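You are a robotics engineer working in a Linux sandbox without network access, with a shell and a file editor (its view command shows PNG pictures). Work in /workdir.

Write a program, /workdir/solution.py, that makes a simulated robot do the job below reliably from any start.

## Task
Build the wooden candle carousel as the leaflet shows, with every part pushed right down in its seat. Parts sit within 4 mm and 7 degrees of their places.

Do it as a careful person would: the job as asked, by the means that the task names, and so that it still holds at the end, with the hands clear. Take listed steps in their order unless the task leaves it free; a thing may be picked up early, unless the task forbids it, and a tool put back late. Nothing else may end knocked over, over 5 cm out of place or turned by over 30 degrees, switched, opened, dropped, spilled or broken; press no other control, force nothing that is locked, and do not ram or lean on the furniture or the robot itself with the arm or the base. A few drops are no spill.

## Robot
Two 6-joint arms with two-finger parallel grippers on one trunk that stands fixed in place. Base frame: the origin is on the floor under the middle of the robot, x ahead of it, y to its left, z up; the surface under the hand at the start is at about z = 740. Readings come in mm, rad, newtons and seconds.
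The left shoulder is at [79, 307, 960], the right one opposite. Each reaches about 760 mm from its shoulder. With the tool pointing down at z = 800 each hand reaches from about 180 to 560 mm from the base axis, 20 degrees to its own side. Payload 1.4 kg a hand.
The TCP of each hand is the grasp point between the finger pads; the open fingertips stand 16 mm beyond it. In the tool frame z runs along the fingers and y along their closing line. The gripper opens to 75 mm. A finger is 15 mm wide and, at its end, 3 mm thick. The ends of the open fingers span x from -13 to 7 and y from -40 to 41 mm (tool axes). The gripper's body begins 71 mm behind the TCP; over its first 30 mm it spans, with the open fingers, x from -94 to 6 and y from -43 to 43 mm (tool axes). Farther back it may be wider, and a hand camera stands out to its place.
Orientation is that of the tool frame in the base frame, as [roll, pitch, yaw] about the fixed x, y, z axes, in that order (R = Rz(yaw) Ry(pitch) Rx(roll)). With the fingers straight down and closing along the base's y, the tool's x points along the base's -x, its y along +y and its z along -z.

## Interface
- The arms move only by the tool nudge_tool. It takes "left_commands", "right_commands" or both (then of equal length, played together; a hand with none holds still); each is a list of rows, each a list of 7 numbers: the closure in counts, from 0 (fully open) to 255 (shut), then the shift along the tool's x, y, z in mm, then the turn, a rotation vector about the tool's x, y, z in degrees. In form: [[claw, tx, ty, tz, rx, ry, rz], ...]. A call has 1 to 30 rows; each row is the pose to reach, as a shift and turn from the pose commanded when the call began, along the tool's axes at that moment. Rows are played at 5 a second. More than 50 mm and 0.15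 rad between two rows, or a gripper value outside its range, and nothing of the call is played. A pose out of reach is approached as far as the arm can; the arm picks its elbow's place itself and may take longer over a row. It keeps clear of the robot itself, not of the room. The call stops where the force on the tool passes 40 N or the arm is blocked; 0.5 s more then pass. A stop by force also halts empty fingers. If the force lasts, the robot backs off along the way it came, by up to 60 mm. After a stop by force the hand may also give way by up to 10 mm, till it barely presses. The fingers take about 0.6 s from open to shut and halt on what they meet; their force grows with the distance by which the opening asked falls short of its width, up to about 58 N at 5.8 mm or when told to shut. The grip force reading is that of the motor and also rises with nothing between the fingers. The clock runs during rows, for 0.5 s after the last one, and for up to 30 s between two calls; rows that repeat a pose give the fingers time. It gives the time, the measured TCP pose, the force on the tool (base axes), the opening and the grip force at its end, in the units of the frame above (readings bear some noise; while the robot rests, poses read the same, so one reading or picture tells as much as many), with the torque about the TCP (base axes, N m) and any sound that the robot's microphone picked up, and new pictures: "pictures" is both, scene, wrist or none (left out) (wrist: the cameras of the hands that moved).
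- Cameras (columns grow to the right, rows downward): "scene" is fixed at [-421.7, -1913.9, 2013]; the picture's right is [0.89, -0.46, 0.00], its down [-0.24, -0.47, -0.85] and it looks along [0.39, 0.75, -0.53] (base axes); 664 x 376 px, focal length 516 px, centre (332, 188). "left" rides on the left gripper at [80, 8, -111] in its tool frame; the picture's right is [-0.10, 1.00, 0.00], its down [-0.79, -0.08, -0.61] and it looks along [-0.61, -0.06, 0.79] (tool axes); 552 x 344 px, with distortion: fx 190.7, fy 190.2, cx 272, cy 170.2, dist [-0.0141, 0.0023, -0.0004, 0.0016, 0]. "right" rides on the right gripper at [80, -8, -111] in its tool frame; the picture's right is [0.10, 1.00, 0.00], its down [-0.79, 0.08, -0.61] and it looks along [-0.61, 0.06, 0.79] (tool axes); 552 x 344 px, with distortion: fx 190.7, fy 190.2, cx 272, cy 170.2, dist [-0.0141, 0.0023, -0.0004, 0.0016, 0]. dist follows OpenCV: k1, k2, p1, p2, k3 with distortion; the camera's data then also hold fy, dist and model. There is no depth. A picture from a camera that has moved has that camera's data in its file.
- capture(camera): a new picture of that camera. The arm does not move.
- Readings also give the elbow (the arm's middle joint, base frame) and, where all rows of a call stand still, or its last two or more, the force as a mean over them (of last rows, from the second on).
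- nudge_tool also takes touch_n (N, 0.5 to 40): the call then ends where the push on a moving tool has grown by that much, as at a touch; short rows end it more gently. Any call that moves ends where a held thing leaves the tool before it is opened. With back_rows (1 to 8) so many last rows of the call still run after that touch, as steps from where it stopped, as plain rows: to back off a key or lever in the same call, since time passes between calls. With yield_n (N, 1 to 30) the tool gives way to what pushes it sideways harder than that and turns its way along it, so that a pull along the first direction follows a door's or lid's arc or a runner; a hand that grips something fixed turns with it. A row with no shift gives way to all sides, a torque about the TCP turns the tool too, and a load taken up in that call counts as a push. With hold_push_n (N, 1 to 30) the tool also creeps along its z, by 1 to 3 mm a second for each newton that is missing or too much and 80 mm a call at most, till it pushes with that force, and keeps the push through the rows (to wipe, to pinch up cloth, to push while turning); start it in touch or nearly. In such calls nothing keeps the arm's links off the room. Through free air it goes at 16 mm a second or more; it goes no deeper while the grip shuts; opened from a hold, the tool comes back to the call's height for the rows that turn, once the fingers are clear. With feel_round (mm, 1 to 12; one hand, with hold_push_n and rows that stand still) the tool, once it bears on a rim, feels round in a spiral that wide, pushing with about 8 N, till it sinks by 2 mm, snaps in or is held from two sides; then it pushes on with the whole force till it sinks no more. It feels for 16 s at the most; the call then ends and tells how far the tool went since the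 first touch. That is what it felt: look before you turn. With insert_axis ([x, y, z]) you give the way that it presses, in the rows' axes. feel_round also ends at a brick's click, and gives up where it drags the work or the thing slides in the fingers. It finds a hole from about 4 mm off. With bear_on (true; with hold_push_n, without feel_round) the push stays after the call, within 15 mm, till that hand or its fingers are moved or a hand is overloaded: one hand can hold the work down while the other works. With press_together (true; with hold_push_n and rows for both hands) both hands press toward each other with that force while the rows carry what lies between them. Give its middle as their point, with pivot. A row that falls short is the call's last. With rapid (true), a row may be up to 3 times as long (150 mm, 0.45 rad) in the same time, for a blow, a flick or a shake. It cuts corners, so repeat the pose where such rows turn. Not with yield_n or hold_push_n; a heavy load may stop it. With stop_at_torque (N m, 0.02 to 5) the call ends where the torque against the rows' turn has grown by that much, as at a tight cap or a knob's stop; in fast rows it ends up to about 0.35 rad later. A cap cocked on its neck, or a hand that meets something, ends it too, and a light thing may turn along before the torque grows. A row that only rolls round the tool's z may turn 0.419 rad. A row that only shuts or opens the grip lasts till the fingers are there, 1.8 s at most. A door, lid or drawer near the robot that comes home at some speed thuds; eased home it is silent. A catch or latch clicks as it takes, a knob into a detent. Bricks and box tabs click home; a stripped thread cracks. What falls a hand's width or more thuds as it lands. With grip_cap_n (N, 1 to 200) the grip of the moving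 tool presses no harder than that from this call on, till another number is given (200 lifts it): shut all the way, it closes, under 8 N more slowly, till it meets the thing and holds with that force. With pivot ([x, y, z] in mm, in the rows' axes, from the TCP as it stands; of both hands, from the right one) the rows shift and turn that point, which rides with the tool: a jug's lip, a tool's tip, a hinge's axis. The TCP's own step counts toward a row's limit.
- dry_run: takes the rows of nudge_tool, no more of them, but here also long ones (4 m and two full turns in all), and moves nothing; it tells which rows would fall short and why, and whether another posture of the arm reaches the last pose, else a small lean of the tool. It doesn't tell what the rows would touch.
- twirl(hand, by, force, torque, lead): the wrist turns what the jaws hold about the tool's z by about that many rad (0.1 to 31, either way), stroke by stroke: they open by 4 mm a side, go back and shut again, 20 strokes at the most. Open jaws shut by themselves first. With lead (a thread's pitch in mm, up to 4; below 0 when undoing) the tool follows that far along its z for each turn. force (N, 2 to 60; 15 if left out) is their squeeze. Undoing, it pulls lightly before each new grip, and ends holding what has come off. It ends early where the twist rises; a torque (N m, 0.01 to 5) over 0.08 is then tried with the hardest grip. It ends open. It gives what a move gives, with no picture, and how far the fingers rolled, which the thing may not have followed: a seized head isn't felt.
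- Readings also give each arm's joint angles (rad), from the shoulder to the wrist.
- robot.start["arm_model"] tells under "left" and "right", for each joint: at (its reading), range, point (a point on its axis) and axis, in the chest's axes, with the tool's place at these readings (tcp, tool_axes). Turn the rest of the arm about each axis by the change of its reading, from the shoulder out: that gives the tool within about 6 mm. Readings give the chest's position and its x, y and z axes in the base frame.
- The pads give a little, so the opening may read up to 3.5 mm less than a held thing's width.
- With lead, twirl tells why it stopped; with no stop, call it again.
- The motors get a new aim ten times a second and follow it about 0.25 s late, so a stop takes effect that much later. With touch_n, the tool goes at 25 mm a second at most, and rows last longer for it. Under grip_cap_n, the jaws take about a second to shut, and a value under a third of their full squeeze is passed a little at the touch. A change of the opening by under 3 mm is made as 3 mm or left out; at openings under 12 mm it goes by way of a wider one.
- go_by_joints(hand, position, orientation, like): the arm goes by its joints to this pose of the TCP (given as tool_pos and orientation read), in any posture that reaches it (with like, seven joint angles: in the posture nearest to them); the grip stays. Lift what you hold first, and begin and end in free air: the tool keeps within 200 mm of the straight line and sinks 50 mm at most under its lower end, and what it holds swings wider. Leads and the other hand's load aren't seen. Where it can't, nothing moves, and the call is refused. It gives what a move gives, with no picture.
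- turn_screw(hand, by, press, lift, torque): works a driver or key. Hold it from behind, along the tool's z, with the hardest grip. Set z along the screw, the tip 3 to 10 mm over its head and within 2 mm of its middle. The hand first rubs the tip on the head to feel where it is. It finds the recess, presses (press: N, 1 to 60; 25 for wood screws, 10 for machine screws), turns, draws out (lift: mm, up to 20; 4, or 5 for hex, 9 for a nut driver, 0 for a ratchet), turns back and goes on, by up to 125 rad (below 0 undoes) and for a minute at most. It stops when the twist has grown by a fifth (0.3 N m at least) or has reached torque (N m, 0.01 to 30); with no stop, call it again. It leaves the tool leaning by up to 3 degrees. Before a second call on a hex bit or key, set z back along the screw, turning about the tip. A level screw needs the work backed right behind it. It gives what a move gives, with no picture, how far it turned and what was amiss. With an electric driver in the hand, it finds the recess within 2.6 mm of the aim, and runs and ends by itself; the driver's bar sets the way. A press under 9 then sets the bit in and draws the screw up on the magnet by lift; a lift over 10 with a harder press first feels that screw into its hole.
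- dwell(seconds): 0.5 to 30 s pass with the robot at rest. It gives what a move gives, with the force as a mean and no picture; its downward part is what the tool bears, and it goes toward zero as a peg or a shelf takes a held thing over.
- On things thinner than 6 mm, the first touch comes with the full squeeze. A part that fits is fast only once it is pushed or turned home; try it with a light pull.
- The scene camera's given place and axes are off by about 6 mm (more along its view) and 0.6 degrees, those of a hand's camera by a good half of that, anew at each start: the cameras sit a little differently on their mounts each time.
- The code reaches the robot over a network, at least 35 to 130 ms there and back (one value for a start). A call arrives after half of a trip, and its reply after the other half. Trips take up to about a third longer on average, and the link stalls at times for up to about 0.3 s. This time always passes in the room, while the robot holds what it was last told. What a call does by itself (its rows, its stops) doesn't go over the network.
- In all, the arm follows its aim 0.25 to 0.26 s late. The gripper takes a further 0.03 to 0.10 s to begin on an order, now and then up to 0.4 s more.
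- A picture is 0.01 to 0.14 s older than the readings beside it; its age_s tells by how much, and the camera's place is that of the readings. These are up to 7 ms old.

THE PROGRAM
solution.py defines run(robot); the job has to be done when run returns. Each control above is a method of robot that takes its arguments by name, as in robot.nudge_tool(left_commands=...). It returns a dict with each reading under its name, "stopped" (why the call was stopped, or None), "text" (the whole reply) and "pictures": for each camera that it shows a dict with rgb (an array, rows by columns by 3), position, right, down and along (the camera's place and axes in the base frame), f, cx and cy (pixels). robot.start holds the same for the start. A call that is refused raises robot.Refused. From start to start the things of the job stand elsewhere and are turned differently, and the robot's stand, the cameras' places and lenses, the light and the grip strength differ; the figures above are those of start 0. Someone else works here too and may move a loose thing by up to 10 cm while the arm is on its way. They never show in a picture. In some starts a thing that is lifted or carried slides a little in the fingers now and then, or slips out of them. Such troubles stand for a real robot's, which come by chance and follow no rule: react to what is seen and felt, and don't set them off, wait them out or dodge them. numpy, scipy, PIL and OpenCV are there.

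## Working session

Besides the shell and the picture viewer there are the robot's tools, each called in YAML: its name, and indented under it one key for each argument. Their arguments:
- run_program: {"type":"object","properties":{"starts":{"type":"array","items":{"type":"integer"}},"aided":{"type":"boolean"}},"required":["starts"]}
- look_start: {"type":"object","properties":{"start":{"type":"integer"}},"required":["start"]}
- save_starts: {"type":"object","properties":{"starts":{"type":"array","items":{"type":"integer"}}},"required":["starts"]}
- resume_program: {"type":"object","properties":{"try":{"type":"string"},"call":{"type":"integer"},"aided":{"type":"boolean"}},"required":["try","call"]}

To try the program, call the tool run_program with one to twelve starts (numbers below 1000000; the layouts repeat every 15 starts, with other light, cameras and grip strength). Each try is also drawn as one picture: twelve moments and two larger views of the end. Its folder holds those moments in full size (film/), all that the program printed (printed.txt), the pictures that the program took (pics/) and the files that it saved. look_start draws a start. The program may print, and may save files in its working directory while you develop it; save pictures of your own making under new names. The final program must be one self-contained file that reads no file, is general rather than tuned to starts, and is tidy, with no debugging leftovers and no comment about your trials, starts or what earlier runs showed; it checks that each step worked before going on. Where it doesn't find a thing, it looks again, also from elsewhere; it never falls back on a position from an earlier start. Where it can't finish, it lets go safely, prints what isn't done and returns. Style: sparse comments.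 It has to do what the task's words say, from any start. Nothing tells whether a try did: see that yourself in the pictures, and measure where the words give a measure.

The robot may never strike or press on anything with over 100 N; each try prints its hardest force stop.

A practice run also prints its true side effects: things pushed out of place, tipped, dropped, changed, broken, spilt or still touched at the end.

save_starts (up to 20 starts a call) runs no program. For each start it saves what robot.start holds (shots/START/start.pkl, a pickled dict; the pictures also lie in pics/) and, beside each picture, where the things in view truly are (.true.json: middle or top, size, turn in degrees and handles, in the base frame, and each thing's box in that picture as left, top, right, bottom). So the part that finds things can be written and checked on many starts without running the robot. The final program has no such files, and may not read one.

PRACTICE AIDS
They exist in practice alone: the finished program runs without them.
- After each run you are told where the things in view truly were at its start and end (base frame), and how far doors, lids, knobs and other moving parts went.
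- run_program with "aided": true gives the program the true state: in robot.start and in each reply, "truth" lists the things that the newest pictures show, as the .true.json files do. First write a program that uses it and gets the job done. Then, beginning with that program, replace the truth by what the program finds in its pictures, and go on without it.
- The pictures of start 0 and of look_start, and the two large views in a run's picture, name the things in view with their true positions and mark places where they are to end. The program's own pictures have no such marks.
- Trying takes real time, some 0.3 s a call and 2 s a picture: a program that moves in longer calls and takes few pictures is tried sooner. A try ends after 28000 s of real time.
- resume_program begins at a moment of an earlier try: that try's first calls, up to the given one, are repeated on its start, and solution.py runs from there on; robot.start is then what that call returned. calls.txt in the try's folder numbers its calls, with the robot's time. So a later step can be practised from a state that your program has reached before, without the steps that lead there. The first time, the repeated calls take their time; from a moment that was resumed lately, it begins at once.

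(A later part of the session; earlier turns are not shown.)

View /workdir/runs/037_start4/film.png

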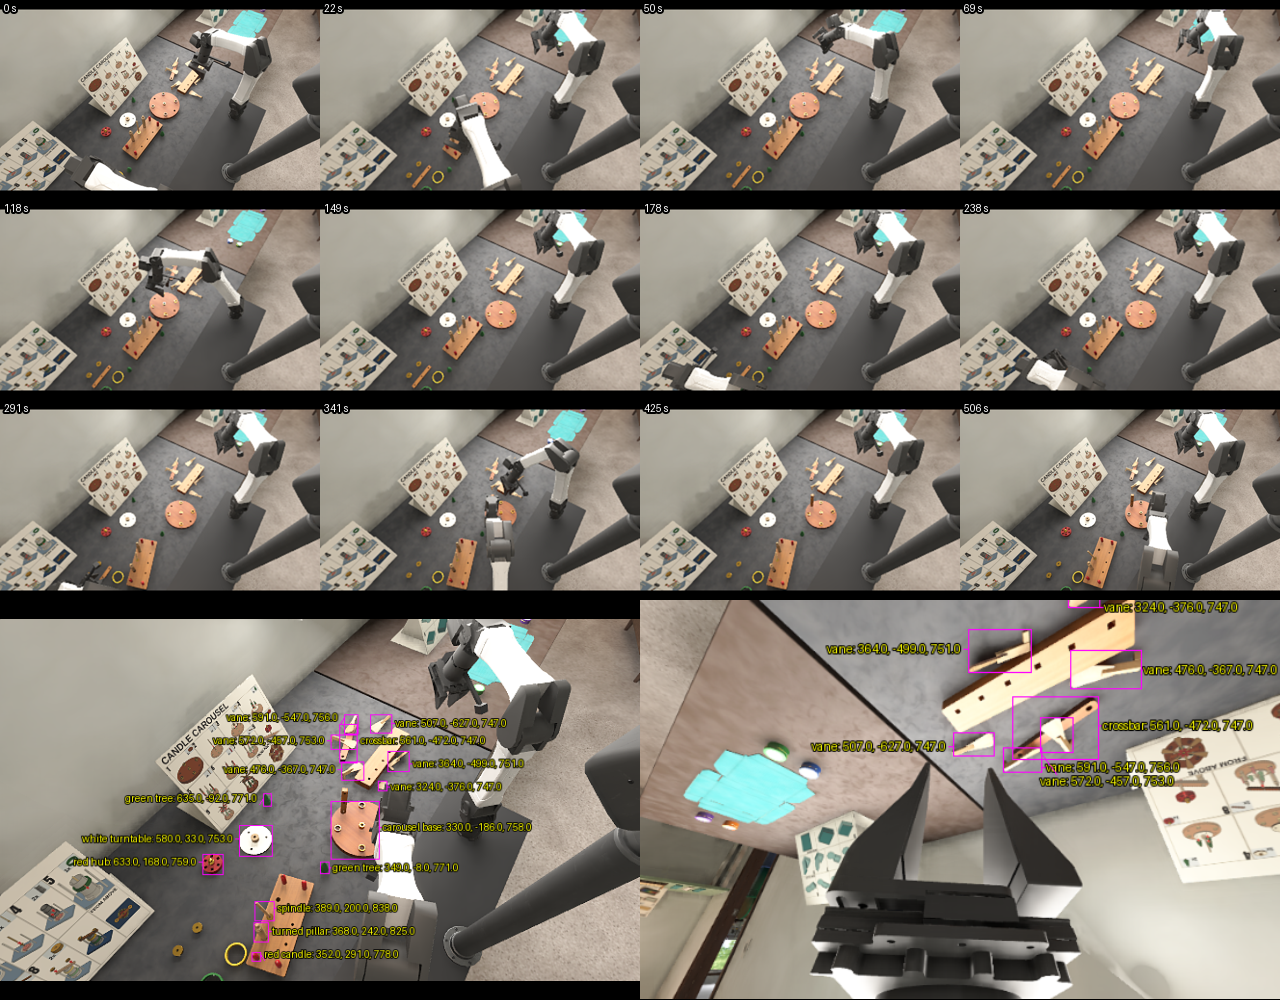

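```bash
cd /workdir && export OMP_NUM_THREADS=1 OPENBLAS_NUM_THREADS=1 && head -60 runs/037_start4/log.txt | cut -c1-200; cat src/62_find.py
```

```text
  84.2 base right c8.3 w18 at [ 0.  0. 40.] tilt 0->0 from [ 454. -177.  739.] to [ 328. -182.  739.] [2.6] [4.9 0. ]
  84.2 grasp base right c8.3 w18 at [ 0.  0. 40.] tilt 0->0 from [ 454. -177.  739.] to [ 328. -182.  739.]
 119.1     see#1 v29 base 0.74
 121.0     see#2 v30 base 0.62
 124.6     home_in 2 [ 0.  -0.   0.  -0.  -0.2  0. ] -1.1
 125.9     home_in 0 [ 0.   0.   0.   0.1 -0.5  0. ] 0.17
 125.9   at grasp [ 0.3 -0.4  0.1  0.2  0.  -0.2]
 128.3   width 17.1 of 17.8
 131.9   resync right [-0.1  0.9 -0.1 -1.5  0.2  0. ] [ 20.4  36.2 104.2  40.3  90.9   7.2]
 135.8   resync right [ 0.   0.7  0.4 -2.3  0.3  0.3] [ 21.9  29.6 115.7  35.   90.9   8.9]
 142.7     see#3 v31 base 0.60
 142.7 ## ck 1 cpu 68 real 245 rss 214 350
 142.7 direct none
 142.7 fetch none
 161.1     see#4 v32,33 spin 0.58
 161.1 ## ck 2 cpu 71 real 267 rss 172 350
 161.1 direct none
 161.1 fetch none
 161.1 TROUBLE Trouble('no grasp')
 161.1 ## ck 3 cpu 73 real 270 rss 162 350
 165.5 ## ck 4 cpu 74 real 274 rss 127 350
 165.5 direct none
 165.5 fetch none
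 165.5 TROUBLE Trouble('no grasp')
 165.5 ## ck 5 cpu 76 real 279 rss 162 350
 169.8 ## ck 6 cpu 76 real 283 rss 127 350
 169.8 direct none
 169.8 fetch none
 169.8 TROUBLE Trouble('no grasp')
 169.8 ## ck 7 cpu 79 real 288 rss 162 350
 174.1 ## ck 8 cpu 79 real 292 rss 127 350
 174.1 direct none
 174.1 fetch none
 174.1 TROUBLE Trouble('no grasp')
 174.1 ## ck 9 cpu 81 real 297 rss 162 350
 178.2 ## ck 10 cpu 81 real 300 rss 127 350
 178.2 direct none
 178.2 fetch none
 178.2 TROUBLE Trouble('no grasp')
 178.2 ## ck 11 cpu 84 real 303 rss 162 350
 182.1 ## ck 12 cpu 84 real 307 rss 127 350
 182.1 direct none
 182.1 fetch none
 182.1 TROUBLE Trouble('no grasp')
 182.1 ## ck 13 cpu 86 real 311 rss 162 350
 186.2 ## ck 14 cpu 86 real 314 rss 127 350
 186.2 direct none
 186.2 fetch none
 186.2 TROUBLE Trouble('no grasp')
 186.2 ## ck 15 cpu 88 real 319 rss 162 350
 190.2 ## ck 16 cpu 88 real 322 rss 127 350
 190.2 direct none
 190.2 fetch none
 190.2 TROUBLE Trouble('no grasp')
 190.2 ## ck 17 cpu 91 real 325 rss 162 350
 194.1 ## ck 18 cpu 91 real 329 rss 127 350
 194.1 direct none
 194.1 fetch none
 194.1 TROUBLE Trouble('no grasp')
 194.1 ## ck 19 cpu 93 real 332 rss 162 350

# ---------------------------------------------------------------- finding things

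CELL = 2.0
LEVELS = np.array([1, 7, 13, 19, 25, 31, 38, 46, 56])
WORKPLACE = (180, -860), (860, 860)
SEATED = np.array([1.2, 1.2, 0.8, 0.015, 0.015, 0.03])
EASE = {TREE: 1.3}  # dark on dark shows fewer edges


def stances(part, usual):
    """How a part may lie: as it usually does, or as it may after a fall."""
    if part is VANE and usual:
        ways = (ON_BLADE, 0), (ON_BLADE, 8), (ON_SIDE, 0), (ON_SIDE, 10), (UP, 0), (UP, 10), (ON_BLADE * [0, 1, 1], 0), (ON_BACK, 0)
        return [resting(part, up, above) for up, above in ways]
    if part is VANE:
        ups = [(0.15, 0.99, 0), (0, 0.72, -0.69), (0.2, -0.3, 0.9), (-0.1, -0.85, 0.5), ON_BLADE, ON_SIDE, ON_BACK]
        return [resting(part, up, above) for up in ups for above in (4, 20)]
    lying = [LYING[part]] if part in LYING else []
    if usual:
        return [resting(part, up) for up in [UP] * (part not in (SPINDLE, PILLAR)) + lying]
    others = {CROSSBAR: [UP, EY], HUB: [UP, EX, (1, 0, -1.6)], TURNTABLE: [UP, (1, 0, -2)]}.get(part, lying)
    return [resting(part, up, above) for up in others for above in (0, 20)]


@functools.cache
def leeway(part):
    return np.array([4, 4, 4, 0.22, 0.13, 0.07] if part is VANE else [3.5, 3.5, 0.5, 0.004, 0.004, 3.5 / part.radius])


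def warps(view, low, size, levels):
    """For each level, the pixels that show the cells of a map, and how well."""
    axes = [a + (4 * np.arange(n // 4) + 1.5) * CELL for a, n in zip(low, size)]
    for level in levels:
        P = np.stack(np.meshgrid(*axes, TABLE + level, indexing="ij"), -1)[:, :, 0]
        yield (cv2.resize(a.astype(np.float32), size[::-1]) for a in (view.project(P), view.sight(P)))


class Relief:
    """The views laid over each other as seen from above, level by level: their colours and edges."""

    def __init__(self, views, low, high):
        self.views, self.low = views, np.array(low, float)
        self.size = tuple(int(n) * 4 for n in np.ceil((high - self.low) / (4 * CELL)))
        self.maps = np.zeros((len(LEVELS), *self.size, 7), np.float16)
        for k, level in enumerate(LEVELS):
            total, weights = np.zeros((*self.size, 7), np.float32), np.full(self.size, 1e-4, np.float32)
            for view in views:
                (uv, sight), = warps(view, self.low, self.size, [level])
                x, y, w, h = cv2.boundingRect((sight > 0.15).astype(np.uint8))
                if w and h:
                    part = np.s_[y:y + h, x:x + w]
                    weight = cv2.erode(sight[part], np.ones((7, 7))) ** 3
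                    rgb, colours = (cv2.remap(image, uv[part], None, cv2.INTER_LINEAR) for image in (view.rgb, view.colours))
                    total[part] += np.dstack([colours / np.float32(255), edges(rgb, 0.06)]) * weight[..., None]
                    weights[part] += weight
            total /= weights[..., None]
            self.maps[k] = np.dstack([cv2.GaussianBlur(total[..., :5], (0, 0), 0.7), cv2.GaussianBlur(total[..., 5:], (0, 0), 0.9)])

    def cells(self, P):
        return np.round((P[..., :2] - self.low) / CELL).astype(int)

    def erase(self, part, T):
        """Takes a known thing out of the maps."""
        for corners in part.hulls:
            P = apply(T, corners)
            rim, inner = cv2.convexHull(self.cells(P)[:, ::-1].astype(np.int32)), np.zeros(self.size, np.uint8)
            cv2.fillConvexPoly(inner, rim, 1)
            edge = cv2.polylines(inner * 0, [rim], True, 1, 3) > 0
            for level, maps in zip(TABLE + LEVELS, self.maps):
                if level < P[:, 2].max() + 10:
                    maps[edge, 5:] *= 0.25
                if level < P[:, 2].max() - 2 + 12 * (part is VANE):
                    maps[inner > 0] = 0

    def candidates(self, part, rest, centre, reach):
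        """The best yaw and score of each likely place of a part that rests like this."""
        eye = apply(inv(rest), UP * 1e4)
        rows = part.outline(eye)
        rows = rows[~part.hides(eye, rows[:, :3]) & (rows[:, 10] < 2) & (apply(rest, rows[:, :3])[:, 2] < TABLE + 66)]
        if not len(rows):
            return np.zeros((0, 4, 4)), np.zeros(0)
        rows = rows[RANDOM.permutation(len(rows))[:96]]
        P, along, out = apply(rest, rows[:, :3]), rows[:, 3:6] @ rest[:3, :3].T, rows[:, 6:9] @ rest[:3, :3].T
        normal = unit(np.cross(along, UP))
        normal *= np.sign((normal * out).sum(1))[:, None]
        level, colour = abs(P[:, 2:] - TABLE - LEVELS).argmin(1), rows[:, 9].astype(int)
        own = self.maps[int(np.median(level)), :, :, np.bincount(colour).argmax()] > 0.35
        spots = np.argwhere(cv2.dilate(own.astype(np.uint8), np.ones((9, 9)))[::2, ::2]) * 2
        spots = spots[norm(spots * CELL + self.low - centre[:2]) < reach]
        upright = abs(rest[2, 2]) > 0.99
        turns = 1 if not upright else part.turns or 1e3
        yaws = np.linspace(0, 2 * np.pi / turns, int(2 * np.pi / turns * norm(P[:, :2]).max() / 4.5) + 1, endpoint=False)
        flat, strides = self.maps.ravel(), np.array([self.size[1], 1]) * 7
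        first, scores = (spots @ strides).astype(np.int32)[:, None], np.zeros((len(yaws), len(spots)))
        for score, R in zip(scores, rotation(np.outer(yaws, UP))):
            n = normal @ R.T
            terms = [(0, 5, n[:, 1] ** 2 - n[:, 0] ** 2), (0, 6, 2 * n[:, 0] * n[:, 1]), (-3, colour, 0.35 + 0 * level),
                     (4, colour, -0.12 + 0 * level)]
            where = np.stack([np.round((P @ R.T + n * d)[:, :2] / CELL).astype(int) @ strides + level * self.maps[0].size + channel
                              for d, channel, _ in terms], 1).astype(np.int32)
            weight = np.stack([w for *_, w in terms], 1).astype(np.float32)
            k = np.arange(len(spots))
            for count in (16, len(P)):
                found = flat.take(first[k] + where[:count].ravel(), mode="clip") @ weight[:count].ravel() / min(count, len(P))
                score[k], k = found * (count == len(P)), k[np.argsort(-found)[:len(k) // 12 + 60]]
        order = np.argsort(-scores, axis=None)[:1200]
        yaw, spot = np.unravel_index(order, scores.shape)
        return pose(np.c_[spots[spot] * CELL + self.low, 0 * spot]) @ turn(UP, yaws[yaw]) @ rest, scores.ravel()[order]

    def guesses(self, part, rests, centre, reach, count):
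        places, scores = (np.concatenate(c) for c in zip(*(self.candidates(part, rest, centre, reach) for rest in rests)))
        axis = places[:, :3, 0] if part.turns else places[:, :3, 2]
        middles, chosen = apply(places, part.middle), []
        for k in np.argsort(-scores):
            if len(chosen) < count and not any(norm(middles[k] - middles[j]) < 5 + part.radius / 6 and axis[k] @ axis[j] > 0.96
                                               and places[k, :3, 2] @ places[j, :3, 2] > 0.9 for j in chosen):
                chosen.append(k)
        return places[chosen]


def best_views(views, part, T, count):
    sight = np.array([view.sight(apply(T, part.corners[::len(part.corners) // 12 + 1])).mean() for view in views])
    return [views[k] for k in np.argsort(-sight)[:count] if sight[k] > 0.25 * sight.max()]


def twist_spread(part, T, sizes):
    """The covariance of the twist of a part that may shift and turn so much about its middle, along its level axes."""
    axes = turn(UP, np.arctan2(T[1, 0], T[0, 0]))[:3, :3]
    A = carried(-T[:3, :3] @ part.middle) @ np.kron(np.eye(2), axes) * sizes
    return A @ A.T


def examine(part, T, views, others, sizes, wide=True):
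    """The place near T that suits the views best, and how well it does."""
    views, spread = best_views(views, part, T, 5), twist_spread(part, T, sizes)
    if not views:
        return T, 0.0
    others = [(shape, at) for shape, at in others if norm(at[:3, 3] - T[:3, 3]) < shape.radius + 200]
    guess = search([(part, T)], views[:4], others, spread, (2.5, 1.5, 1.5, 0.8, 0.8), others) if wide else T
    cameras = np.diag(np.tile(np.r_[[0.3] * 3, [1.2e-3] * 3, 1e-3, 0.1, 0.1] ** 2, len(views)))
    (place,), _, _, seen = align([part], [T], [guess], views, others, block_diag(spread, cameras))
    return place, agreement(seen)[0] * EASE.get(part, 1)


def overlap(a, A, b, B):
    """The share of one part's surface that lies inside the other."""
    if norm(apply(A, a.middle) - apply(B, b.middle)) > a.radius + b.radius:
        return 0.0
    return (b.gap(apply(inv(B) @ A, coarse(a, 4))) < (3 if a is b else -1.5)).mean()


def seat_at(part, T, holders):
    """Among the bodies, the one that has a seat for the part at T."""
    for store, seats in (STORED.get(part, (None, ())), BUILT.get(part, (None, ()))):
        for k, (shape, at) in enumerate(holders):
            if shape is store and T[2, 2] > 0.99 and any(norm((at @ seat - T)[:3, 3]) < 4 for seat in seats):
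                return k


def is_supported(part, T, others):
    P = apply(T, coarse(part, 2.5))
    low = P[:, 2].min() - TABLE
    return -3 < low and (low < 3 or any(shape.gap(apply(inv(at), P)).min() < 3 for shape, at in others))


def is_possible(part, T, others):
    if seat_at(part, T, others) is not None:
        return all(overlap(part, T, *body) < 0.12 for body in others if body[0] is part)
    return all(overlap(part, T, *body) < 0.12 for body in others) and is_supported(part, T, others)


def find(relief, part, count, known, centre, reach):
    """Up to so many parts that aren't yet known: their places, and how well they suit the pictures."""
    found, tried = [], []
    for stage, least in ((STORED, 0.5 if part is VANE else 0.38), ("usual", 0.52), (BUILT, 0.47), ("usual", 0.47),
                         ("fallen", 0.47), ("wider", 0.36)):
        if len(found) == count:
            break
        others = known + [(part, T) for T, _ in found]
        if stage in (STORED, BUILT):
            store, seats = stage.get(part, (None, ()))
            tried += [examine(part, at @ seat, relief.views, others, SEATED, False) for shape, at in known if shape is store
                      for seat in seats if norm(apply(at @ seat, part.middle)[:2] - centre[:2]) < reach]
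        elif stage == "wider":
            likely = [T for T, _ in sorted(tried, key=lambda t: -t[1]) if all(overlap(part, T, *body) < 0.3 for body in others)]
            tried += [examine(part, T, relief.views, others, leeway(part) * [4, 1.5, 1, 1, 1, 1.5]) for T in likely[:4] * 2]
        else:
            ways, wanted = stances(part, stage == "usual"), count - len(found) + 2
            for rests in [ways] if part is VANE else [[way] for way in ways]:
                guesses = relief.guesses(part, rests, centre, reach, wanted * (5 if part is VANE else 2))
                tried += [examine(part, T, relief.views, others, leeway(part)) for T in guesses]
        rated = [(T, score - 0.12 * ramp(norm((T[:3, 3] - centre)[:2]), 300, 500)) for T, score in tried]
        for T, score in sorted(rated, key=lambda t: -t[1]):
            if len(found) < count and score > least and is_possible(part, T, others):
                found.append((T, score))
                others.append((part, T))
                relief.erase(part, T)
    return found


def find_kit(views, known, wanted):
    """Looks all over the table for the parts that are wanted besides the known ones."""
    relief, found = Relief(views, *WORKPLACE), []
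    for body in known:
        relief.erase(*body)
    for part, count in wanted.items():
        bodies = known + [(p, T) for p, T, _ in found]
        beside = BASE if part in (RACK, BOARD) else BOARD if part in (VANE, CROSSBAR) else RACK
        centre = next((T[:3, 3] for p, T in bodies if p is beside), np.array([480, 0, TABLE]))
        for reach in (460, 2000):
            more = find(relief, part, count, bodies, centre, reach) if count else []
            found += [(part, T, score) for T, score in more]
            bodies, count = bodies + [(part, T) for T, _ in more], count - len(more)
    return found


def find_clutter(views, known):
    """Points on all else that stands on the table. The wider a thing, the taller it is taken to be."""
    low, size = np.array([200.0, -900.0]), (360, 900)
    total = np.full((*size, 3), [0, 0.01, 0.01], np.float32)
    for view in views:
        (uv, sight), = warps(view, low, size, [4])
        open_to_view = cv2.erode(view.clear_of_hand * (1 - view.covered(known)), np.ones((5, 5)))
        seen = cv2.remap(np.dstack([view.colours[..., WHITE:], 255 * open_to_view]), uv, None, cv2.INTER_LINEAR) / 255
        total += seen * (seen[..., 2] * cv2.erode(sight, np.ones((7, 7))))[..., None]
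    white, bare = np.moveaxis(total[..., :2] / total[..., 2:], -1, 0)
    taken = (bare < 0.3).astype(np.uint8)
    for part, T in known:
        for corners in part.hulls:
            rim = cv2.convexHull(((apply(T, corners)[:, :2] - low) / CELL)[:, ::-1].round().astype(np.int32))
            cv2.polylines(cv2.fillConvexPoly(taken, rim, 0), [rim], True, 0, 8)
    taken = cv2.morphologyEx(cv2.morphologyEx(taken, cv2.MORPH_OPEN, np.ones((2, 2))), cv2.MORPH_CLOSE, np.ones((5, 5)))
    patches, count = ndimage.label(taken)
    sheets = np.zeros(size, np.uint8)
    for k in np.nonzero(ndimage.sum_labels(white, patches, np.arange(count) + 1) * CELL ** 2 > 8000)[0]:
        cv2.fillConvexPoly(sheets, cv2.convexHull(np.argwhere(patches == k + 1)[:, ::-1].astype(np.int32)), 1)
    height = np.maximum(np.minimum(2.5 * ndimage.distance_transform_edt(taken, CELL) + 12 * taken, 150),
                        np.minimum(3.2 * ndimage.distance_transform_edt(sheets, (CELL, 4 * CELL)), 270))
    points = []
    for z in range(6, 270, 8):
        shell = (height > z) & (cv2.erode(height, np.ones((3, 3))) <= z + 8)
        points.append(thinned(table_of(np.argwhere(shell) * CELL + low, TABLE + z), 7 + z / 14))
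    return np.concatenate(points)
```

```bash
cd /workdir && cat src/66_look.py src/40_world.py
```

```text
# ---------------------------------------------------------------- keeping things in sight

IN_HAND = np.array([2.5, 0.5, 2.5, 0.05, 0.15, 0.05])
SWAY = {HUB: (3, 3, 1, 0.025, 0.025, 0.08), TURNTABLE: (0.8, 0.8, 0.7, 0.02, 0.02, 0.08), CROSSBAR: (3, 3, 0.5, 0.01, 0.01, 0.02),
        SPINDLE: (0, 0, 0, 0.012, 0.012, 0), PILLAR: (0, 0, 0, 0.015, 0.015, 0), VANE: (0.5, 0.5, 0.5, 0.02, 0.02, 0.04)}
MOST_LEAN = {SPINDLE: 0.021, PILLAR: 0.03}
CLEARLY_SEEN = {VANE: 0.48, CROSSBAR: 0.48, HUB: 0.45}


def sway(thing):
    """How far a thing may shift and turn unnoticed in its holder, and about which of its points."""
    part = thing.part
    if isinstance(thing.holder, Arm):
        return IN_HAND, inv(thing.local)[:3, 3]
    if thing.holder is None:
        return (np.array([4, 4, 2.5, 0.15, 0.15, 0.07]) if part is VANE else leeway(part) * [1, 1, 1, 1, 1, part.turns or thing.lies]), part.middle
    return np.array(SWAY.get(part, (0.5, 0.5, 0.5, 0.02, 0.02, 0))), None


def is_between_pads(thing):
    pads = np.array([(x, 0, z) for x in (-10, -3, 4) for z in range(-16, 17, 4)])
    return thing.part.distance(apply(inv(thing.local), pads)).min() < 1


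def is_alike(part, A, B):
    """Whether the part fills much the same room at both places."""
    return part.distance(apply(inv(A) @ B, part.corners)).max() < 3.5


class Watcher(Mover):
    """Keeps the world in step with the pictures."""

    def rate(self, views, things):
        """The share of the things' edges that the views bear out, how many they show, and the fit."""
        _, seen, fit = self.world.fit(things, views)
        return agreement(seen.reshape(1, -1, 2))[0] * EASE.get(things[0].part, 1), seen[..., 0].sum(), fit

    def track(self, views, thing, spread, about, starts):
        """Searches about these places in its holder for one that suits the thing and its riders better."""
        world, arm = self.world, views[-1].chain
        group = [thing] + [t for t in world.things if t.holder is thing and thing.part not in WHEELS][:6]
        best = self.rate(views, group)[0] + 0.03, thing.local, world.P.copy()
        world.loosen(thing, spread, about)
        for start in starts:
            thing.local = start
            J = np.kron(np.eye(2), arm.place[:3, :3]) @ world.relative(thing, arm)[1]
            doubt = J @ world.P @ J.T + np.diag(PICTURE_AGE[:6] ** 2)
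            T = search([t.body for t in group], views, world.bodies(group), doubt, solids=None if thing.holder else [])
            leap, far = offset(T, thing.place), ramp(norm(apply(T, thing.part.middle) - thing.middle), 6, 25)
            own_share = moved(start, world.P[thing.columns] @ J.T @ np.linalg.solve(doubt, leap))
            thing.local = start @ inv(thing.place) @ T if thing.seat is None else own_share
            score = self.rate(views, group)[0]
            if score > 0.2 + 0.25 * far and (not isinstance(thing.holder, Arm) or is_between_pads(thing)):
                merit = score - min(0.002 * leap @ np.linalg.solve(doubt, leap), 0.1)
                best = max(best, (merit, thing.local, world.P), key=lambda b: b[0])
        _, thing.local, world.P = best

    def follow_turn(self, views, wheel):
        """Finds how far the turntable or the hub has turned, by its holes and its riders. Tells whether it has."""
        group = [t for t in self.world.things if t.rides_on(wheel)]
        others, best = self.world.bodies(group), (0, 0)
        for middle in 0.26 * np.array([0, 1, -1, 2, -2, 3, -3, 4, -4]):
            T, angles = wheel.place @ turn(UP, middle), middle + np.linspace(-0.12, 0.12, 13)
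            placed = [(t.part, T @ inv(wheel.place) @ t.place) for t in group]
            outlines = [Outline(view, *body, others + placed[:k] + placed[k + 1:], 1.5 if group[k] is wheel else 4, group[k] is wheel)
                        for view in views for k, body in enumerate(placed)]
            count = sum(len(o.P) for o in outlines)
            merit = likeness([o for o in outlines if len(o.P)], T, wheel.place @ turn(UP, angles), 0.7) * count / (count + 10)
            merit -= 0.1 * abs(angles) + 0.06 * ramp(abs(angles), 0.02, 0.1)
            if merit.max() > max(best[0], 0.3 if middle else 0.15):
                best = merit.max(), angles[merit.argmax()]
            if best[0] > 0.55:
                break
        #D if abs(best[1]) > 0.05: note("    turned", wheel.part.name, best[1] / DEG, best[0])
        if abs(best[1]) > 0.03:
            wheel.local = wheel.local @ turn(UP, best[1])
            self.world.loosen(wheel, [0.3, 0.3, 0.3, 0.005, 0.005, 0.05])
            return True

    def see(self, views, things):
        """Takes in the views. Gives, for each thing in sight, the share of its edges that they bear out."""
        scores = {}
        for thing in sorted(things, key=lambda t: (len(t.holders), -t.part.radius)):
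            spread, about = sway(thing)
            restless = thing.seat is not None and thing.part in (*WHEELS, SPINDLE, CROSSBAR, PILLAR)
            self.world.loosen(thing, spread * (0.3 if restless and thing.part is not PILLAR else 0.1), about)
            score, shown, fit = self.rate(views, [thing])
            if shown < 25 or any(scores.get(h, 1) < h.least for h in thing.holders):
                continue
            held = isinstance(thing.holder, Arm)
            for wider, limit in ((1, 1 if held else 0.5 + 0.15 * restless), (3, 0.4 * (held or restless) + 0.3 * (thing.holder is None))):
                if score < limit:
                    self.track(views, thing, spread * wider, about, [thing.local])
                    score, shown, fit = self.rate(views, [thing])
            if score > 0.25:
                self.world.update(*fit)
                if thing.holder is None:
                    self.world.ground(thing)
                if restless and thing.part in MOST_LEAN:
                    self.world.confine(thing, MOST_LEAN[thing.part])
                if restless and thing.part in WHEELS and self.follow_turn(views, thing):
                    score, shown, fit = self.rate(views, [thing])
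                    self.world.update(*fit)
            if score > 0.25 or shown > 40:
                scores[thing] = score
        #D self.seen(views, scores)
        return scores

    def check(self, arm, point, focus=None):
        """Looks at all things about the point, and finds again what isn't there."""
        if self.has_lost(arm):
            raise Trouble("the thing has left the hand")
        things = [t for t in self.world.things if norm((t.middle - point)[:2]) < t.part.radius + 90 or t is focus or t.holder is arm]
        views, posture = [arm.view()], [a.q for a in self.arms]
        scores = self.see(views, things)
        strict = CLEARLY_SEEN.get(focus and focus.part, 0.3) * bool(focus and focus.holder is None) / LEAST_SEEN
        lost = [t for t in scores if scores[t] < t.least * max(strict * (t is focus), 1)]
        gone = focus in scores and focus.part is VANE and focus.holder is None and self.turn_over(focus, views, scores[focus])
        for thing in [] if gone else lost:
            if not isinstance(thing.holder, Arm) and thing in self.world.things:
                thing.least *= 0.6
                gone |= self.look_for(thing, list(views), [t for t in lost if t.holder is None])
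        if gone or any(norm(a.q - q) > 0.01 for a, q in zip(self.arms, posture)):
            raise Trouble("a thing had to be looked for")
        return scores

    def turn_over(self, vane, views, score):
        """A vane looks much the same upside down. Tells whether the views show it to lie the other way up."""
        T, others = vane.place @ UPSIDE_DOWN, self.world.bodies([vane])
        for drop in (0, TABLE - apply(T, VANE.corners)[:, 2].min()):
            twin, merit = examine(VANE, shifted(T, UP * drop), views, others, leeway(VANE))
            if merit > max(score + 0.06, 0.52) and is_possible(VANE, twin, others):
                #D note("  turned over", round(score, 2), round(merit, 2))
                self.lay(vane, twin)
                return True
        return False

    def view_of(self, point, k, floor):
        """A picture of the point from one of several sides."""
        arms = sorted(self.arms, key=lambda arm: norm(arm.points[0] - point))
        for arm in arms[::-1] if k % 3 == 0 else arms:
            T = self.viewpoint(arm, point, 0.6 * (-1) ** k, floor)
            if T is not None:
                with contextlib.suppress(Trouble):
                    self.travel(arm, T)
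                    return arm.view()
        return self.arms[k % 2].view()

    def study(self, thing):
        """Looks at a loose thing from two sides."""
        thing.studied = True
        views = [self.view_of(thing.middle, k, TABLE + 110) for k in (1, 2)]
        self.track(views, thing, 1.5 * sway(thing)[0], sway(thing)[1], [thing.local] * 2)
        if self.see(views, [thing]).get(thing, 1) < 0.4:
            self.look_for(thing, views, reach=180)

    def look_for(self, thing, views, unsure=(), reach=130, fallen=False):
        """Finds a thing that isn't where it was thought to be, or else forgets it. Tells whether it had moved."""
        world, part, centre = self.world, thing.part, thing.middle
        group = [t for t in world.things if t.rides_on(thing)]
        floor = max(apply(t.place, t.part.corners)[:, 2].max() for t in group) + 50
        shown = []
        #D note("look for", part.name, centre)
        for k, enough in enumerate((0.58, 0.52, 0.45, 0.38)):
            if k:
                views.append(self.view_of(centre, k, max(floor, TABLE + 110)))
                scores = {} if fallen else self.see(views[-1:], thing.holders + [thing])
                for holder in thing.holders:
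                    if scores.get(holder, 1) < holder.least:
                        return self.look_for(holder, views, unsure)
                shown += [scores[t] for t in scores if t is thing]
                if scores.get(thing, 0) > enough - 0.15 * bool(thing.holder):
                    return False
            if views and (thing.holder is None or k > 1):
                known = world.bodies(group + list(unsure))
                relief = Relief(views, centre[:2] - reach - part.radius, centre[:2] + reach + part.radius)
                for body in known:
                    relief.erase(*body)
                for T, score in find(relief, part, 1, known, centre, reach):
                    #D note("  found", k, round(score, 2), apply(T, part.middle))
                    if score > 0.38 and thing.holder is None and is_alike(part, T, thing.place):
                        return False
                    if score > enough:
                        if len(group) > 1 and T[:3, 0] @ thing.place[:3, 0] < 0:
                            T = T @ turn(UP, np.pi)
                        self.lay(thing, T)
                        self.see(views[-1:], group)
                        return True
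        if thing.seat is not None and max(shown, default=1) > 0.17:
            return False
        #D note("  forgotten")
        world.things = [t for t in world.things if t not in group]
        return True

    def lay(self, thing, T):
        """Takes in that the thing lies here."""
        world, k = self.world, seat_at(thing.part, T, self.world.bodies())
        thing.seat, thing.holder, thing.local, thing.least = None, None, T, LEAST_SEEN
        world.put(thing, T, sway(thing)[0] * [1, 1, 0.6, 0.5, 0.5, 1])
        if k is not None:
            holder, step = world.things[k], STEP_OF[thing.part]
            world.put(thing, inv(holder.place) @ T, SEATED * [1, 1, 1, 1, 1, bool(thing.part.turns)], holder)
            if holder.part is step.holder:
                thing.seat = int(np.argmin([norm((seat - thing.local)[:3, 3]) for seat in step.seats]))
        if len(world.clutter):
            near = cKDTree(apply(T, coarse(thing.part, 4))[:, :2]).query(world.clutter[:, :2], distance_upper_bound=15)[0] < 15
            world.clutter = world.clutter[~near | (world.clutter[:, 2] > TABLE + 45)]

    def take_stock(self, views):
        """Adds the parts of the kit that aren't yet known, and all else on the table as clutter."""
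        world = self.world
        for part, T, _ in find_kit(views, world.bodies(), {p: count - len(world.all(p)) for p, count in KIT.items()}):
            self.lay(world.add(part, T), T)
        world.clutter = find_clutter(views, world.bodies())
        across = [t.middle[1] for t in world.things] + list(world.span)
        world.span = max(min(across), -620), min(max(across), 620)

    def search_table(self):
        """Looks over the whole table once more, from other places."""
        views = []
        for arm in self.arms:
            poses = moved(survey_poses(arm), RANDOM.normal(size=(len(SURVEY), 6)) * [20, 20, 5, 0.05, 0.05, 0.15])
            Q, slack = arm.solve(poses)
            for T in poses[(slack > 0.05) & (Room(self.world, arm, spacing=5).gaps(Q, arm.opening, self.held(arm)) > 15)]:
                with contextlib.suppress(Trouble):
                    self.travel(arm, T)
                    views.append(arm.view())
        for thing in self.world.things[::-1]:
            if thing.holder is None and examine(*thing.body, views, self.world.bodies([thing]), leeway(thing.part))[1] < 0.25:
                self.world.things = [t for t in self.world.things if not t.rides_on(thing)]
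        self.take_stock(views)

# ---------------------------------------------------------------- what is where

ON_TABLE = np.array([4, 4, 0.3, 0.002, 0.002, 0.08])
LEAST_SEEN = 0.22
PICTURE_AGE = np.array([0.05] * 3 + [3e-4] * 3 + [1e-4, 0.03, 0.03])


def carried(by):
    """The twist of a point that lies at this offset from the origin of a twisted body."""
    return np.block([[np.eye(3), -skew(by)], [np.zeros((3, 3)), np.eye(3)]])


class Thing:
    """A part and its place in its holder: the table (None), a hand or another thing."""

    def __init__(self, part, local, holder, first):
        self.part, self.local, self.holder, self.columns = part, local, holder, slice(first, first + 6)
        self.seat, self.width, self.least, self.studied = None, None, LEAST_SEEN, False
        self.failures = self.retries = self.releases = 0

    @property
    def place(self):
        return self.local if self.holder is None else self.holder.place @ self.local

    @property
    def body(self):
        return self.part, self.place

    @property
    def middle(self):
        return apply(self.place, self.part.middle)

    @property
    def lies(self):
        return abs(self.place[2, 2]) < 0.9

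    @property
    def holders(self):
        return self.holder.holders + [self.holder] if isinstance(self.holder, Thing) else []

    def rides_on(self, other):
        return self is other or other in self.holders


class World:
    """A Kalman filter over both arms' errors and the places of all things."""

    def __init__(self, arms, covariance):
        self.arms, self.P, self.things = arms, covariance, []
        self.postures = [arm.q for arm in arms]
        self.clutter, self.span = np.zeros((0, 3)), (-300, 300)

    def add(self, part, place):
        self.things.append(Thing(part, place, None, len(self.P)))
        self.P = np.pad(self.P, (0, 6))
        return self.things[-1]

    def all(self, part):
        return [t for t in self.things if t.part is part]

    def bodies(self, but=()):
        return [t.body for t in self.things if t not in but]

    def loosen(self, thing, spread, about=None):
        """Lets the thing have shifted and turned by so much, along its holder's axes."""
        A = carried(np.zeros(3) if about is None else -thing.local[:3, :3] @ about) * spread
        self.P[thing.columns, thing.columns] += A @ A.T

    def put(self, thing, local, spread, holder=None):
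        thing.local, thing.holder = local, holder
        self.P[thing.columns], self.P[:, thing.columns] = 0, 0
        self.loosen(thing, spread)

    def refresh(self):
        """What was left over of an arm's errors fades as its posture changes."""
        for k, arm in enumerate(self.arms):
            change = norm(arm.q - self.postures[k])
            if change > 0.002:
                kept, rows = 0.92 * np.exp(-(change / 0.4) ** 2), np.arange(REST.start, REST.stop) + k * ERRORS
                arm.error[REST] *= kept
                self.P[rows] *= kept
                self.P[:, rows] *= kept
                self.P[rows, rows] += (1 - kept ** 2) * ERROR_SPREAD[REST] ** 2
                self.postures[k] = arm.q

    def jacobian(self, node):
        J = np.zeros((6, len(self.P)))
        if isinstance(node, Thing):
            outer = np.eye(4) if node.holder is None else node.holder.place
            J = carried(outer[:3, :3] @ node.local[:3, 3]) @ self.jacobian(node.holder)
            J[:, node.columns] += np.kron(np.eye(2), outer[:3, :3])
        elif node is not None:
            J[:, self.arms.index(node) * ERRORS + np.arange(ERRORS)] = node.error_jacobian(node.q, node.play, False)
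        return J

    def relative(self, thing, holder):
        """The thing's place in the holder's frame, and its Jacobian."""
        outer = np.eye(4) if holder is None else holder.place
        J = self.jacobian(thing) - carried(thing.place[:3, 3] - outer[:3, 3]) @ self.jacobian(holder)
        return inv(outer) @ thing.place, np.kron(np.eye(2), outer[:3, :3].T) @ J

    def doubt(self, thing, holder=None, at=np.zeros(3)):
        """Standard deviations of a point of the thing and of its turn, in the holder's frame."""
        self.refresh()
        local, J = self.relative(thing, holder)
        J = carried(local[:3, :3] @ at) @ J
        return np.sqrt(np.maximum(np.diag(J @ self.P @ J.T), 0))

    def hand_over(self, thing, holder):
        self.refresh()
        thing.local, J = self.relative(thing, holder)
        thing.holder = holder
        self.P[thing.columns] = J @ self.P
        self.P[:, thing.columns] = self.P @ J.T

    def update(self, M, H, g, noise=0):
        """Takes in normal equations about M times the state."""
        PM = self.P @ M.T
        gain = np.linalg.solve((np.eye(len(M)) + H @ (M @ PM + noise)).T, PM.T).T
        step = gain @ g
        self.P -= gain @ H @ PM.T
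        self.P = (self.P + self.P.T) / 2
        for k, arm in enumerate(self.arms):
            arm.error += step[k * ERRORS:(k + 1) * ERRORS]
        for thing in self.things:
            thing.local = moved(thing.local, step[thing.columns])

    def pin(self, thing, holder, local, spread):
        """Takes in that the thing lies at this place in the holder's frame."""
        self.refresh()
        now, J = self.relative(thing, holder)
        weights = np.asarray(spread, float) ** -2
        self.update(J, np.diag(weights), weights * offset(local, now))

    def ground(self, thing):
        """Takes in that a loose thing lies neither in the table nor in the air."""
        for _ in range(3):
            P = apply(thing.place, thing.part.corners)
            foot = P[P[:, 2].argmin()]
            if foot[2] > TABLE - 2 and is_supported(*thing.body, self.bodies([thing])):
                return
            self.update(carried(foot - thing.place[:3, 3])[2:3] @ self.jacobian(thing), np.eye(1), TABLE - foot[2:])

    def confine(self, thing, most):
        """Takes in that a seated rod leans in its holder by no more than this."""
        lean, M = np.cross(UP, thing.local[:3, 2]), np.zeros((1, len(self.P)))
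        if norm(lean) > most:
            M[0, thing.columns] = np.r_[ORIGIN, unit(lean)]
            self.update(M, np.eye(1) / 0.002 ** 2, np.array([most - norm(lean)]) / 0.002 ** 2)

    def fit(self, things, views, guesses=None):
        """Fits things to views without taking the result in."""
        self.refresh()
        rows, noise = [self.jacobian(t) for t in things], np.zeros((6 * len(things) + 9 * len(views),) * 2)
        for j, view in enumerate(views):
            current = norm(view.q - view.chain.q) < 0.002
            if current:
                view.rest = view.chain.error[REST].copy()
            view.update()
            J, k = view.jacobian(), slice(6 * len(things) + 9 * j, 6 * len(things) + 9 * j + 9)
            noise[k, k] = np.diag(PICTURE_AGE ** 2)
            if not current:
                noise[k, k] += (J[:, REST] * ERROR_SPREAD[REST] ** 2) @ J[:, REST].T
                J[:, REST] = 0
            first = self.arms.index(view.chain) * ERRORS
            rows.append(np.pad(J, ((0, 0), (first, len(self.P) - first - ERRORS))))
        M, expected = np.concatenate(rows), [t.place for t in things]
        places, H, g, seen = align([t.part for t in things], expected, guesses or expected, views,
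                                   self.bodies(things), M @ self.P @ M.T + noise)
        return places, seen, (M, H, g, noise)
```

```bash
cd /workdir && export OMP_NUM_THREADS=1 OPENBLAS_NUM_THREADS=1 && cat dev/ck.py; cat dev/trace.py; ls runs/037_start4 | head -30; ls runs/037_start4/pics | head -50
```

```text
# load(ckfile) -> Job with restored state and no robot
import sys,os,pickle; sys.path.insert(0,'/workdir/dev'); from build import source
open('/tmp/dev_src.py','w').write(source(True)); exec(compile(source(True),'/tmp/dev_src.py','exec')); RESUME=None; LOGNAME='/dev/stdout'
exec(compile(open('/workdir/dev/trace.py').read(),'/workdir/dev/trace.py','exec'))
class Fake:
    class Refused(Exception): pass
def load(f):
    global JOB
    Fake.start=pickle.load(open(os.path.dirname(f)+'/start.pkl','rb')); JOB=Job(Fake()); D=pickle.load(open(f,'rb')); v=None
    if isinstance(D,tuple):
        D,side,pic=D[:3]
        if D['clutter'] is None: D['clutter']=pickle.load(open(os.path.dirname(f)+'/ck001.pkl','rb'))['clutter']; D['P']=D['P'].astype(float)
    restore(JOB,D)
    if os.path.basename(f)[0]=='v':
        a=JOB.arms[SIDES.index(side)]; pic['rgb']=cv2.imdecode(pic['rgb'],1); JOB.v=View(pic,a,a.q,a.play,a.opening); JOB.a=a
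    return JOB
def topmap(job,s=1.0):
    w=job.world; im=np.zeros((int(620*s),int(1400*s),3),np.uint8)+40; px=lambda P:(np.c_[700-P[:,1],800-P[:,0]]*s).round().astype(np.int32)
    for P in w.clutter[np.argsort(w.clutter[:,2])]: cv2.circle(im,tuple(px(P[None])[0]),1,tuple(map(int,cv2.applyColorMap(np.uint8([[min(P[2]-740,255)]]),cv2.COLORMAP_JET)[0,0])),-1)
    for t in w.things:
        for h in t.part.hulls: cv2.polylines(im,[cv2.convexHull(px(apply(t.place,h)))],True,(255,255,255) if t.seat is None else (0,255,0),1)
    return im
if __name__=='__main__' and len(sys.argv)>1 and sys.argv[0].endswith('ck.py'):
    ims=[topmap(load(f),.6) for f in sys.argv[1:]]; ims+=[ims[0]*0]*(len(ims)%2)
    cv2.imwrite('/workdir/v/a.png',np.vstack([np.hstack(ims[i:i+2]) for i in range(0,len(ims),2)]))
import sys,os,pickle,time,traceback,resource
np.set_printoptions(suppress=True,linewidth=200,precision=1)
JOB=None; LAST=[None]; T0=time.time(); LOG=open(globals().get('LOGNAME','log.txt'),'a',buffering=1); COUNT=collections.Counter()
def now(): return max(a.reply['time'] for a in JOB.arms) if JOB else 0
def note(*a): COUNT['trouble']+=a[0]=='TROUBLE'; print('%6.1f'%now(),*[round(x,2) if isinstance(x,(float,np.floating)) else x for x in a],file=LOG)
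def show(p,t):
    if not p.arm: return 'none'
    ti=lambda T:f'{np.arccos(min(-T[2,2],1))/DEG:.0f}'
    return f'{p.arm.side} c{p.cost:.1f} w{p.width:.0f} at {p.grasp[:3,3].round()} tilt {ti(t.place@p.grasp)}->{ti(p.goal@p.grasp)} from {t.place[:3,3].round()} to {p.goal[:3,3].round()}'
def overlay(v,things,bodies,s=2):
    im=cv2.resize(v.rgb[...,::-1],None,fx=s,fy=s,interpolation=cv2.INTER_CUBIC)
    for t in things:
        o=Outline(v,*t.body,[b for b in bodies if not (b[0] is t.part and np.allclose(b[1],t.place))],2)
        for p,k in zip((o.uv+.5)*s-.5,o.kind): im[int(round(p[1])),int(round(p[0]))]=[(255,0,0),(0,255,0),(255,0,255)][k]
    return im[::-1,::-1].copy()
def state(job):
    w=job.world; ix=lambda h:None if h is None else h.side if isinstance(h,Arm) else w.things.index(h)
    return dict(span=w.span,P=w.P.copy(),clutter=w.clutter,postures=w.postures,time=now(),job={k:v for k,v in job.__dict__.items() if k not in('arms','world')},
        arms=[{k:copy.copy(getattr(a,k)) for k in('error','cast','q','aim','play','bias','load','claw','opening')} for a in w.arms],
        things=[(t.part.name,ix(t.holder),{k:v for k,v in t.__dict__.items() if k not in('part','holder')}) for t in w.things])
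def restore(job,D):
    job.world=w=World(job.arms,D['P']); w.clutter=D['clutter']; w.span=D['span']; w.postures=D['postures']; parts={p.name:p for p in KIT}; job.__dict__.update(D['job'])
    for a,d in zip(job.arms,D['arms']): a.__dict__.update(d)
    for n,h,d in D['things']: w.things.append(Thing(parts[n],None,None,0)); w.things[-1].__dict__.update(d)
    for t,(n,h,d) in zip(w.things,D['things']): t.holder=None if h is None else job.arms[SIDES.index(h)] if isinstance(h,str) else w.things[h]
def seen(self,views,scores):
    COUNT['seen']+=1; n=COUNT['seen']
    note('    see#%d'%n,'v'+','.join(str(getattr(v,'number','')) for v in views),' '.join(f'{t.part.name[:4]}{"*" if isinstance(t.holder,Arm) else ""} {s:.2f}' for t,s in scores.items()))
    for v,tag in zip(views[::-1],'sh'):
        v.update(); cv2.imwrite(tag+'%04d.jpg'%n,overlay(v,list(scores),self.world.bodies()),[1,88])
def where(self,tag,T,point=ORIGIN):
    thing,a=self.thing,self.arm; d=apply(thing.place,point)-apply(T,point)
    side=unit(a.place[:3,1]*[1,1,0]); d=np.array([np.cross(side,UP),side,UP])@d
    x=['Fz',round(np.linalg.lstsq(a.jacobian(a.q)[:3].T/(STIFFNESS*DRAG)[:,None],(a.q-a.aim-a.bias)/DRAG,rcond=None)[0][2],1),'w',a.opening]
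    note(tag,d,offset(thing.place,T)[3:]/DEG,*x)
def checkpoint(self):
    L=eval(open('/workdir/dev/limits').read()) if hasattr(self.arms[0].robot,'capture') else dict(trouble=40)
    COUNT.setdefault('t0',now()); step=self.next_step()
    if COUNT['trouble']>L['trouble'] or now()-COUNT['t0']>L.get('sim',1e9) or time.time()-T0>L.get('real',1e9) or (step and step.part.name==L.get('until')):
        self.finish=lambda:None; raise SystemExit
Watcher.seen=seen; Fitting.where=where; Job.checkpoint=checkpoint
_view=Arm.view
def view_(self):
    v=_view(self); COUNT['view']+=1; v.number=COUNT['view']
    if JOB.world is not None:
        D=state(JOB); D['P']=D['P'].astype(np.float32); D['clutter']=None
        pickle.dump((D,self.side,dict(rgb=cv2.imencode('.png',v.rgb)[1],f=v.lens[0],fy=v.lens[1],cx=v.lens[2],cy=v.lens[3],dist=v.dist),LAST[0]),open('v%04d.pkl'%v.number,'wb'))
    return v
Arm.view=view_
_read=Arm.read
def read_(self,reply):
    _read(self,reply); odd=[l for l in reply.get('text','').split('\n') if not l.startswith(('left','right','time','chest','truth','stops so far')) and l.strip()]
    if odd and self.side=='right' and self.other: note('REPLY',str(odd)[:300])
Arm.read=read_
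SENDS=open('sends.txt' if 'LOGNAME' not in globals() else '/dev/null','w',buffering=1)
_send=Arm.send
def send_(self,aims,claws=None,**o):
    q0,a0=self.q,self.aim
    try: _send(self,aims,claws,**o)
    finally: print(self.sign,round(now(),1),len(aims),sys._getframe(1).f_code.co_name,*np.r_[q0,a0,aims[-1],self.q,self.bias].round(5),*self.reply.get(self.side+'_force',[0]*3),file=SENDS)
Arm.send=send_
_way=Room.way
def way_(self,start,goal,opening,held,m):
    t=time.process_time(); r=_way(self,start,goal,opening,held,m)
    if r is None:
        Q=np.array([start,goal]); T=self.arm.hand(Q); note("NOWAY",m,self.arm.side,T[:,:3,3].ravel().round(),'f',self.fingers(T,opening),'b',self.body(T),'l',self.links(Q),'h',held and self.load(held.part,T@held.local),'slack',100*self.arm.ik(self.arm.fk(Q))[1])
        COUNT['noway']+=1; pickle.dump((state(JOB),self.arm.side,start,goal,opening),open('noway%d.pkl'%COUNT['noway'],'wb'))
    return r
Room.way=way_
def trim(): import ctypes,gc; View.edge_map.cache_clear(); gc.collect(); ctypes.CDLL('libc.so.6').malloc_trim(0)
def locked(f):
    def g(*a,**k):
        import fcntl
        trim()
        while True:
            for n in range(2):
                h=open('/workdir/dev/lock%d'%n)
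                try: fcntl.flock(h,fcntl.LOCK_EX|fcntl.LOCK_NB)
                except OSError: h.close(); continue
                try: return f(*a,**k)
                finally: trim(); h.close()
            time.sleep(1)
    return g
calibrate=locked(calibrate); find_kit=locked(find_kit)
_run=run
def run(robot):
    global JOB
    if RESUME:
        st=pickle.load(open(os.path.dirname(RESUME)+'/start.pkl','rb'))
        for k in ('arm_model','chest position'): robot.start[k]=st[k]
    pickle.dump({k:v for k,v in robot.start.items() if k!='pictures'},open('start.pkl','wb'))
    if hasattr(robot,'capture'):
        class Spy:
            def __getattr__(s,k): return getattr(real,k)
            def capture(s,**k): r=real.capture(**k); LAST[0]=r.get('truth'); return r
        real,robot=robot,Spy()
    _init=Job.__init__
    def init(self,robot):
        global JOB
        _init(self,robot); JOB=self
    Job.__init__=init
    if RESUME:
        def start(self):
            restore(self,pickle.load(open(RESUME,'rb')))
            for a in self.arms:
                if abs(a.motor_angles(robot.start)-a.q).max()>.003: note('resume mismatch',a.side,a.motor_angles(robot.start)-a.q)
        Job.start=start
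    try: _run(robot)
    except SystemExit: print('stopped by file')
    except BaseException: note(traceback.format_exc()); print(traceback.format_exc()[-600:])
    note('END cpu %.0f'%time.process_time())
calls.txt
ck001.pkl
ck002.pkl
ck003.pkl
ck004.pkl
ck005.pkl
ck006.pkl
ck007.pkl
ck008.pkl
ck009.pkl
ck010.pkl
ck011.pkl
ck012.pkl
ck013.pkl
ck014.pkl
ck015.pkl
ck016.pkl
ck017.pkl
ck018.pkl
ck019.pkl
ck020.pkl
ck021.pkl
ck022.pkl
ck023.pkl
ck024.pkl
ck025.pkl
ck026.pkl
ck027.pkl
film
film.png
000_left.json
000_left.png
000_right.json
000_right.png
000_scene.json
000_scene.png
001_left.json
001_left.png
002_right.json
002_right.png
007_left.json
007_left.png
009_left.json
009_left.png
011_left.json
011_left.png
014_left.json
014_left.png
016_left.json
016_left.png
019_left.json
019_left.png
021_left.json
021_left.png
023_left.json
023_left.png
026_left.json
026_left.png
028_left.json
028_left.png
031_left.json
031_left.png
033_left.json
033_left.png
035_left.json
035_left.png
039_right.json
039_right.png
042_right.json
042_right.png
044_right.json
044_right.png
046_right.json
046_right.png
049_right.json
049_right.png
051_right.json
051_right.png
054_right.json
054_right.png
```

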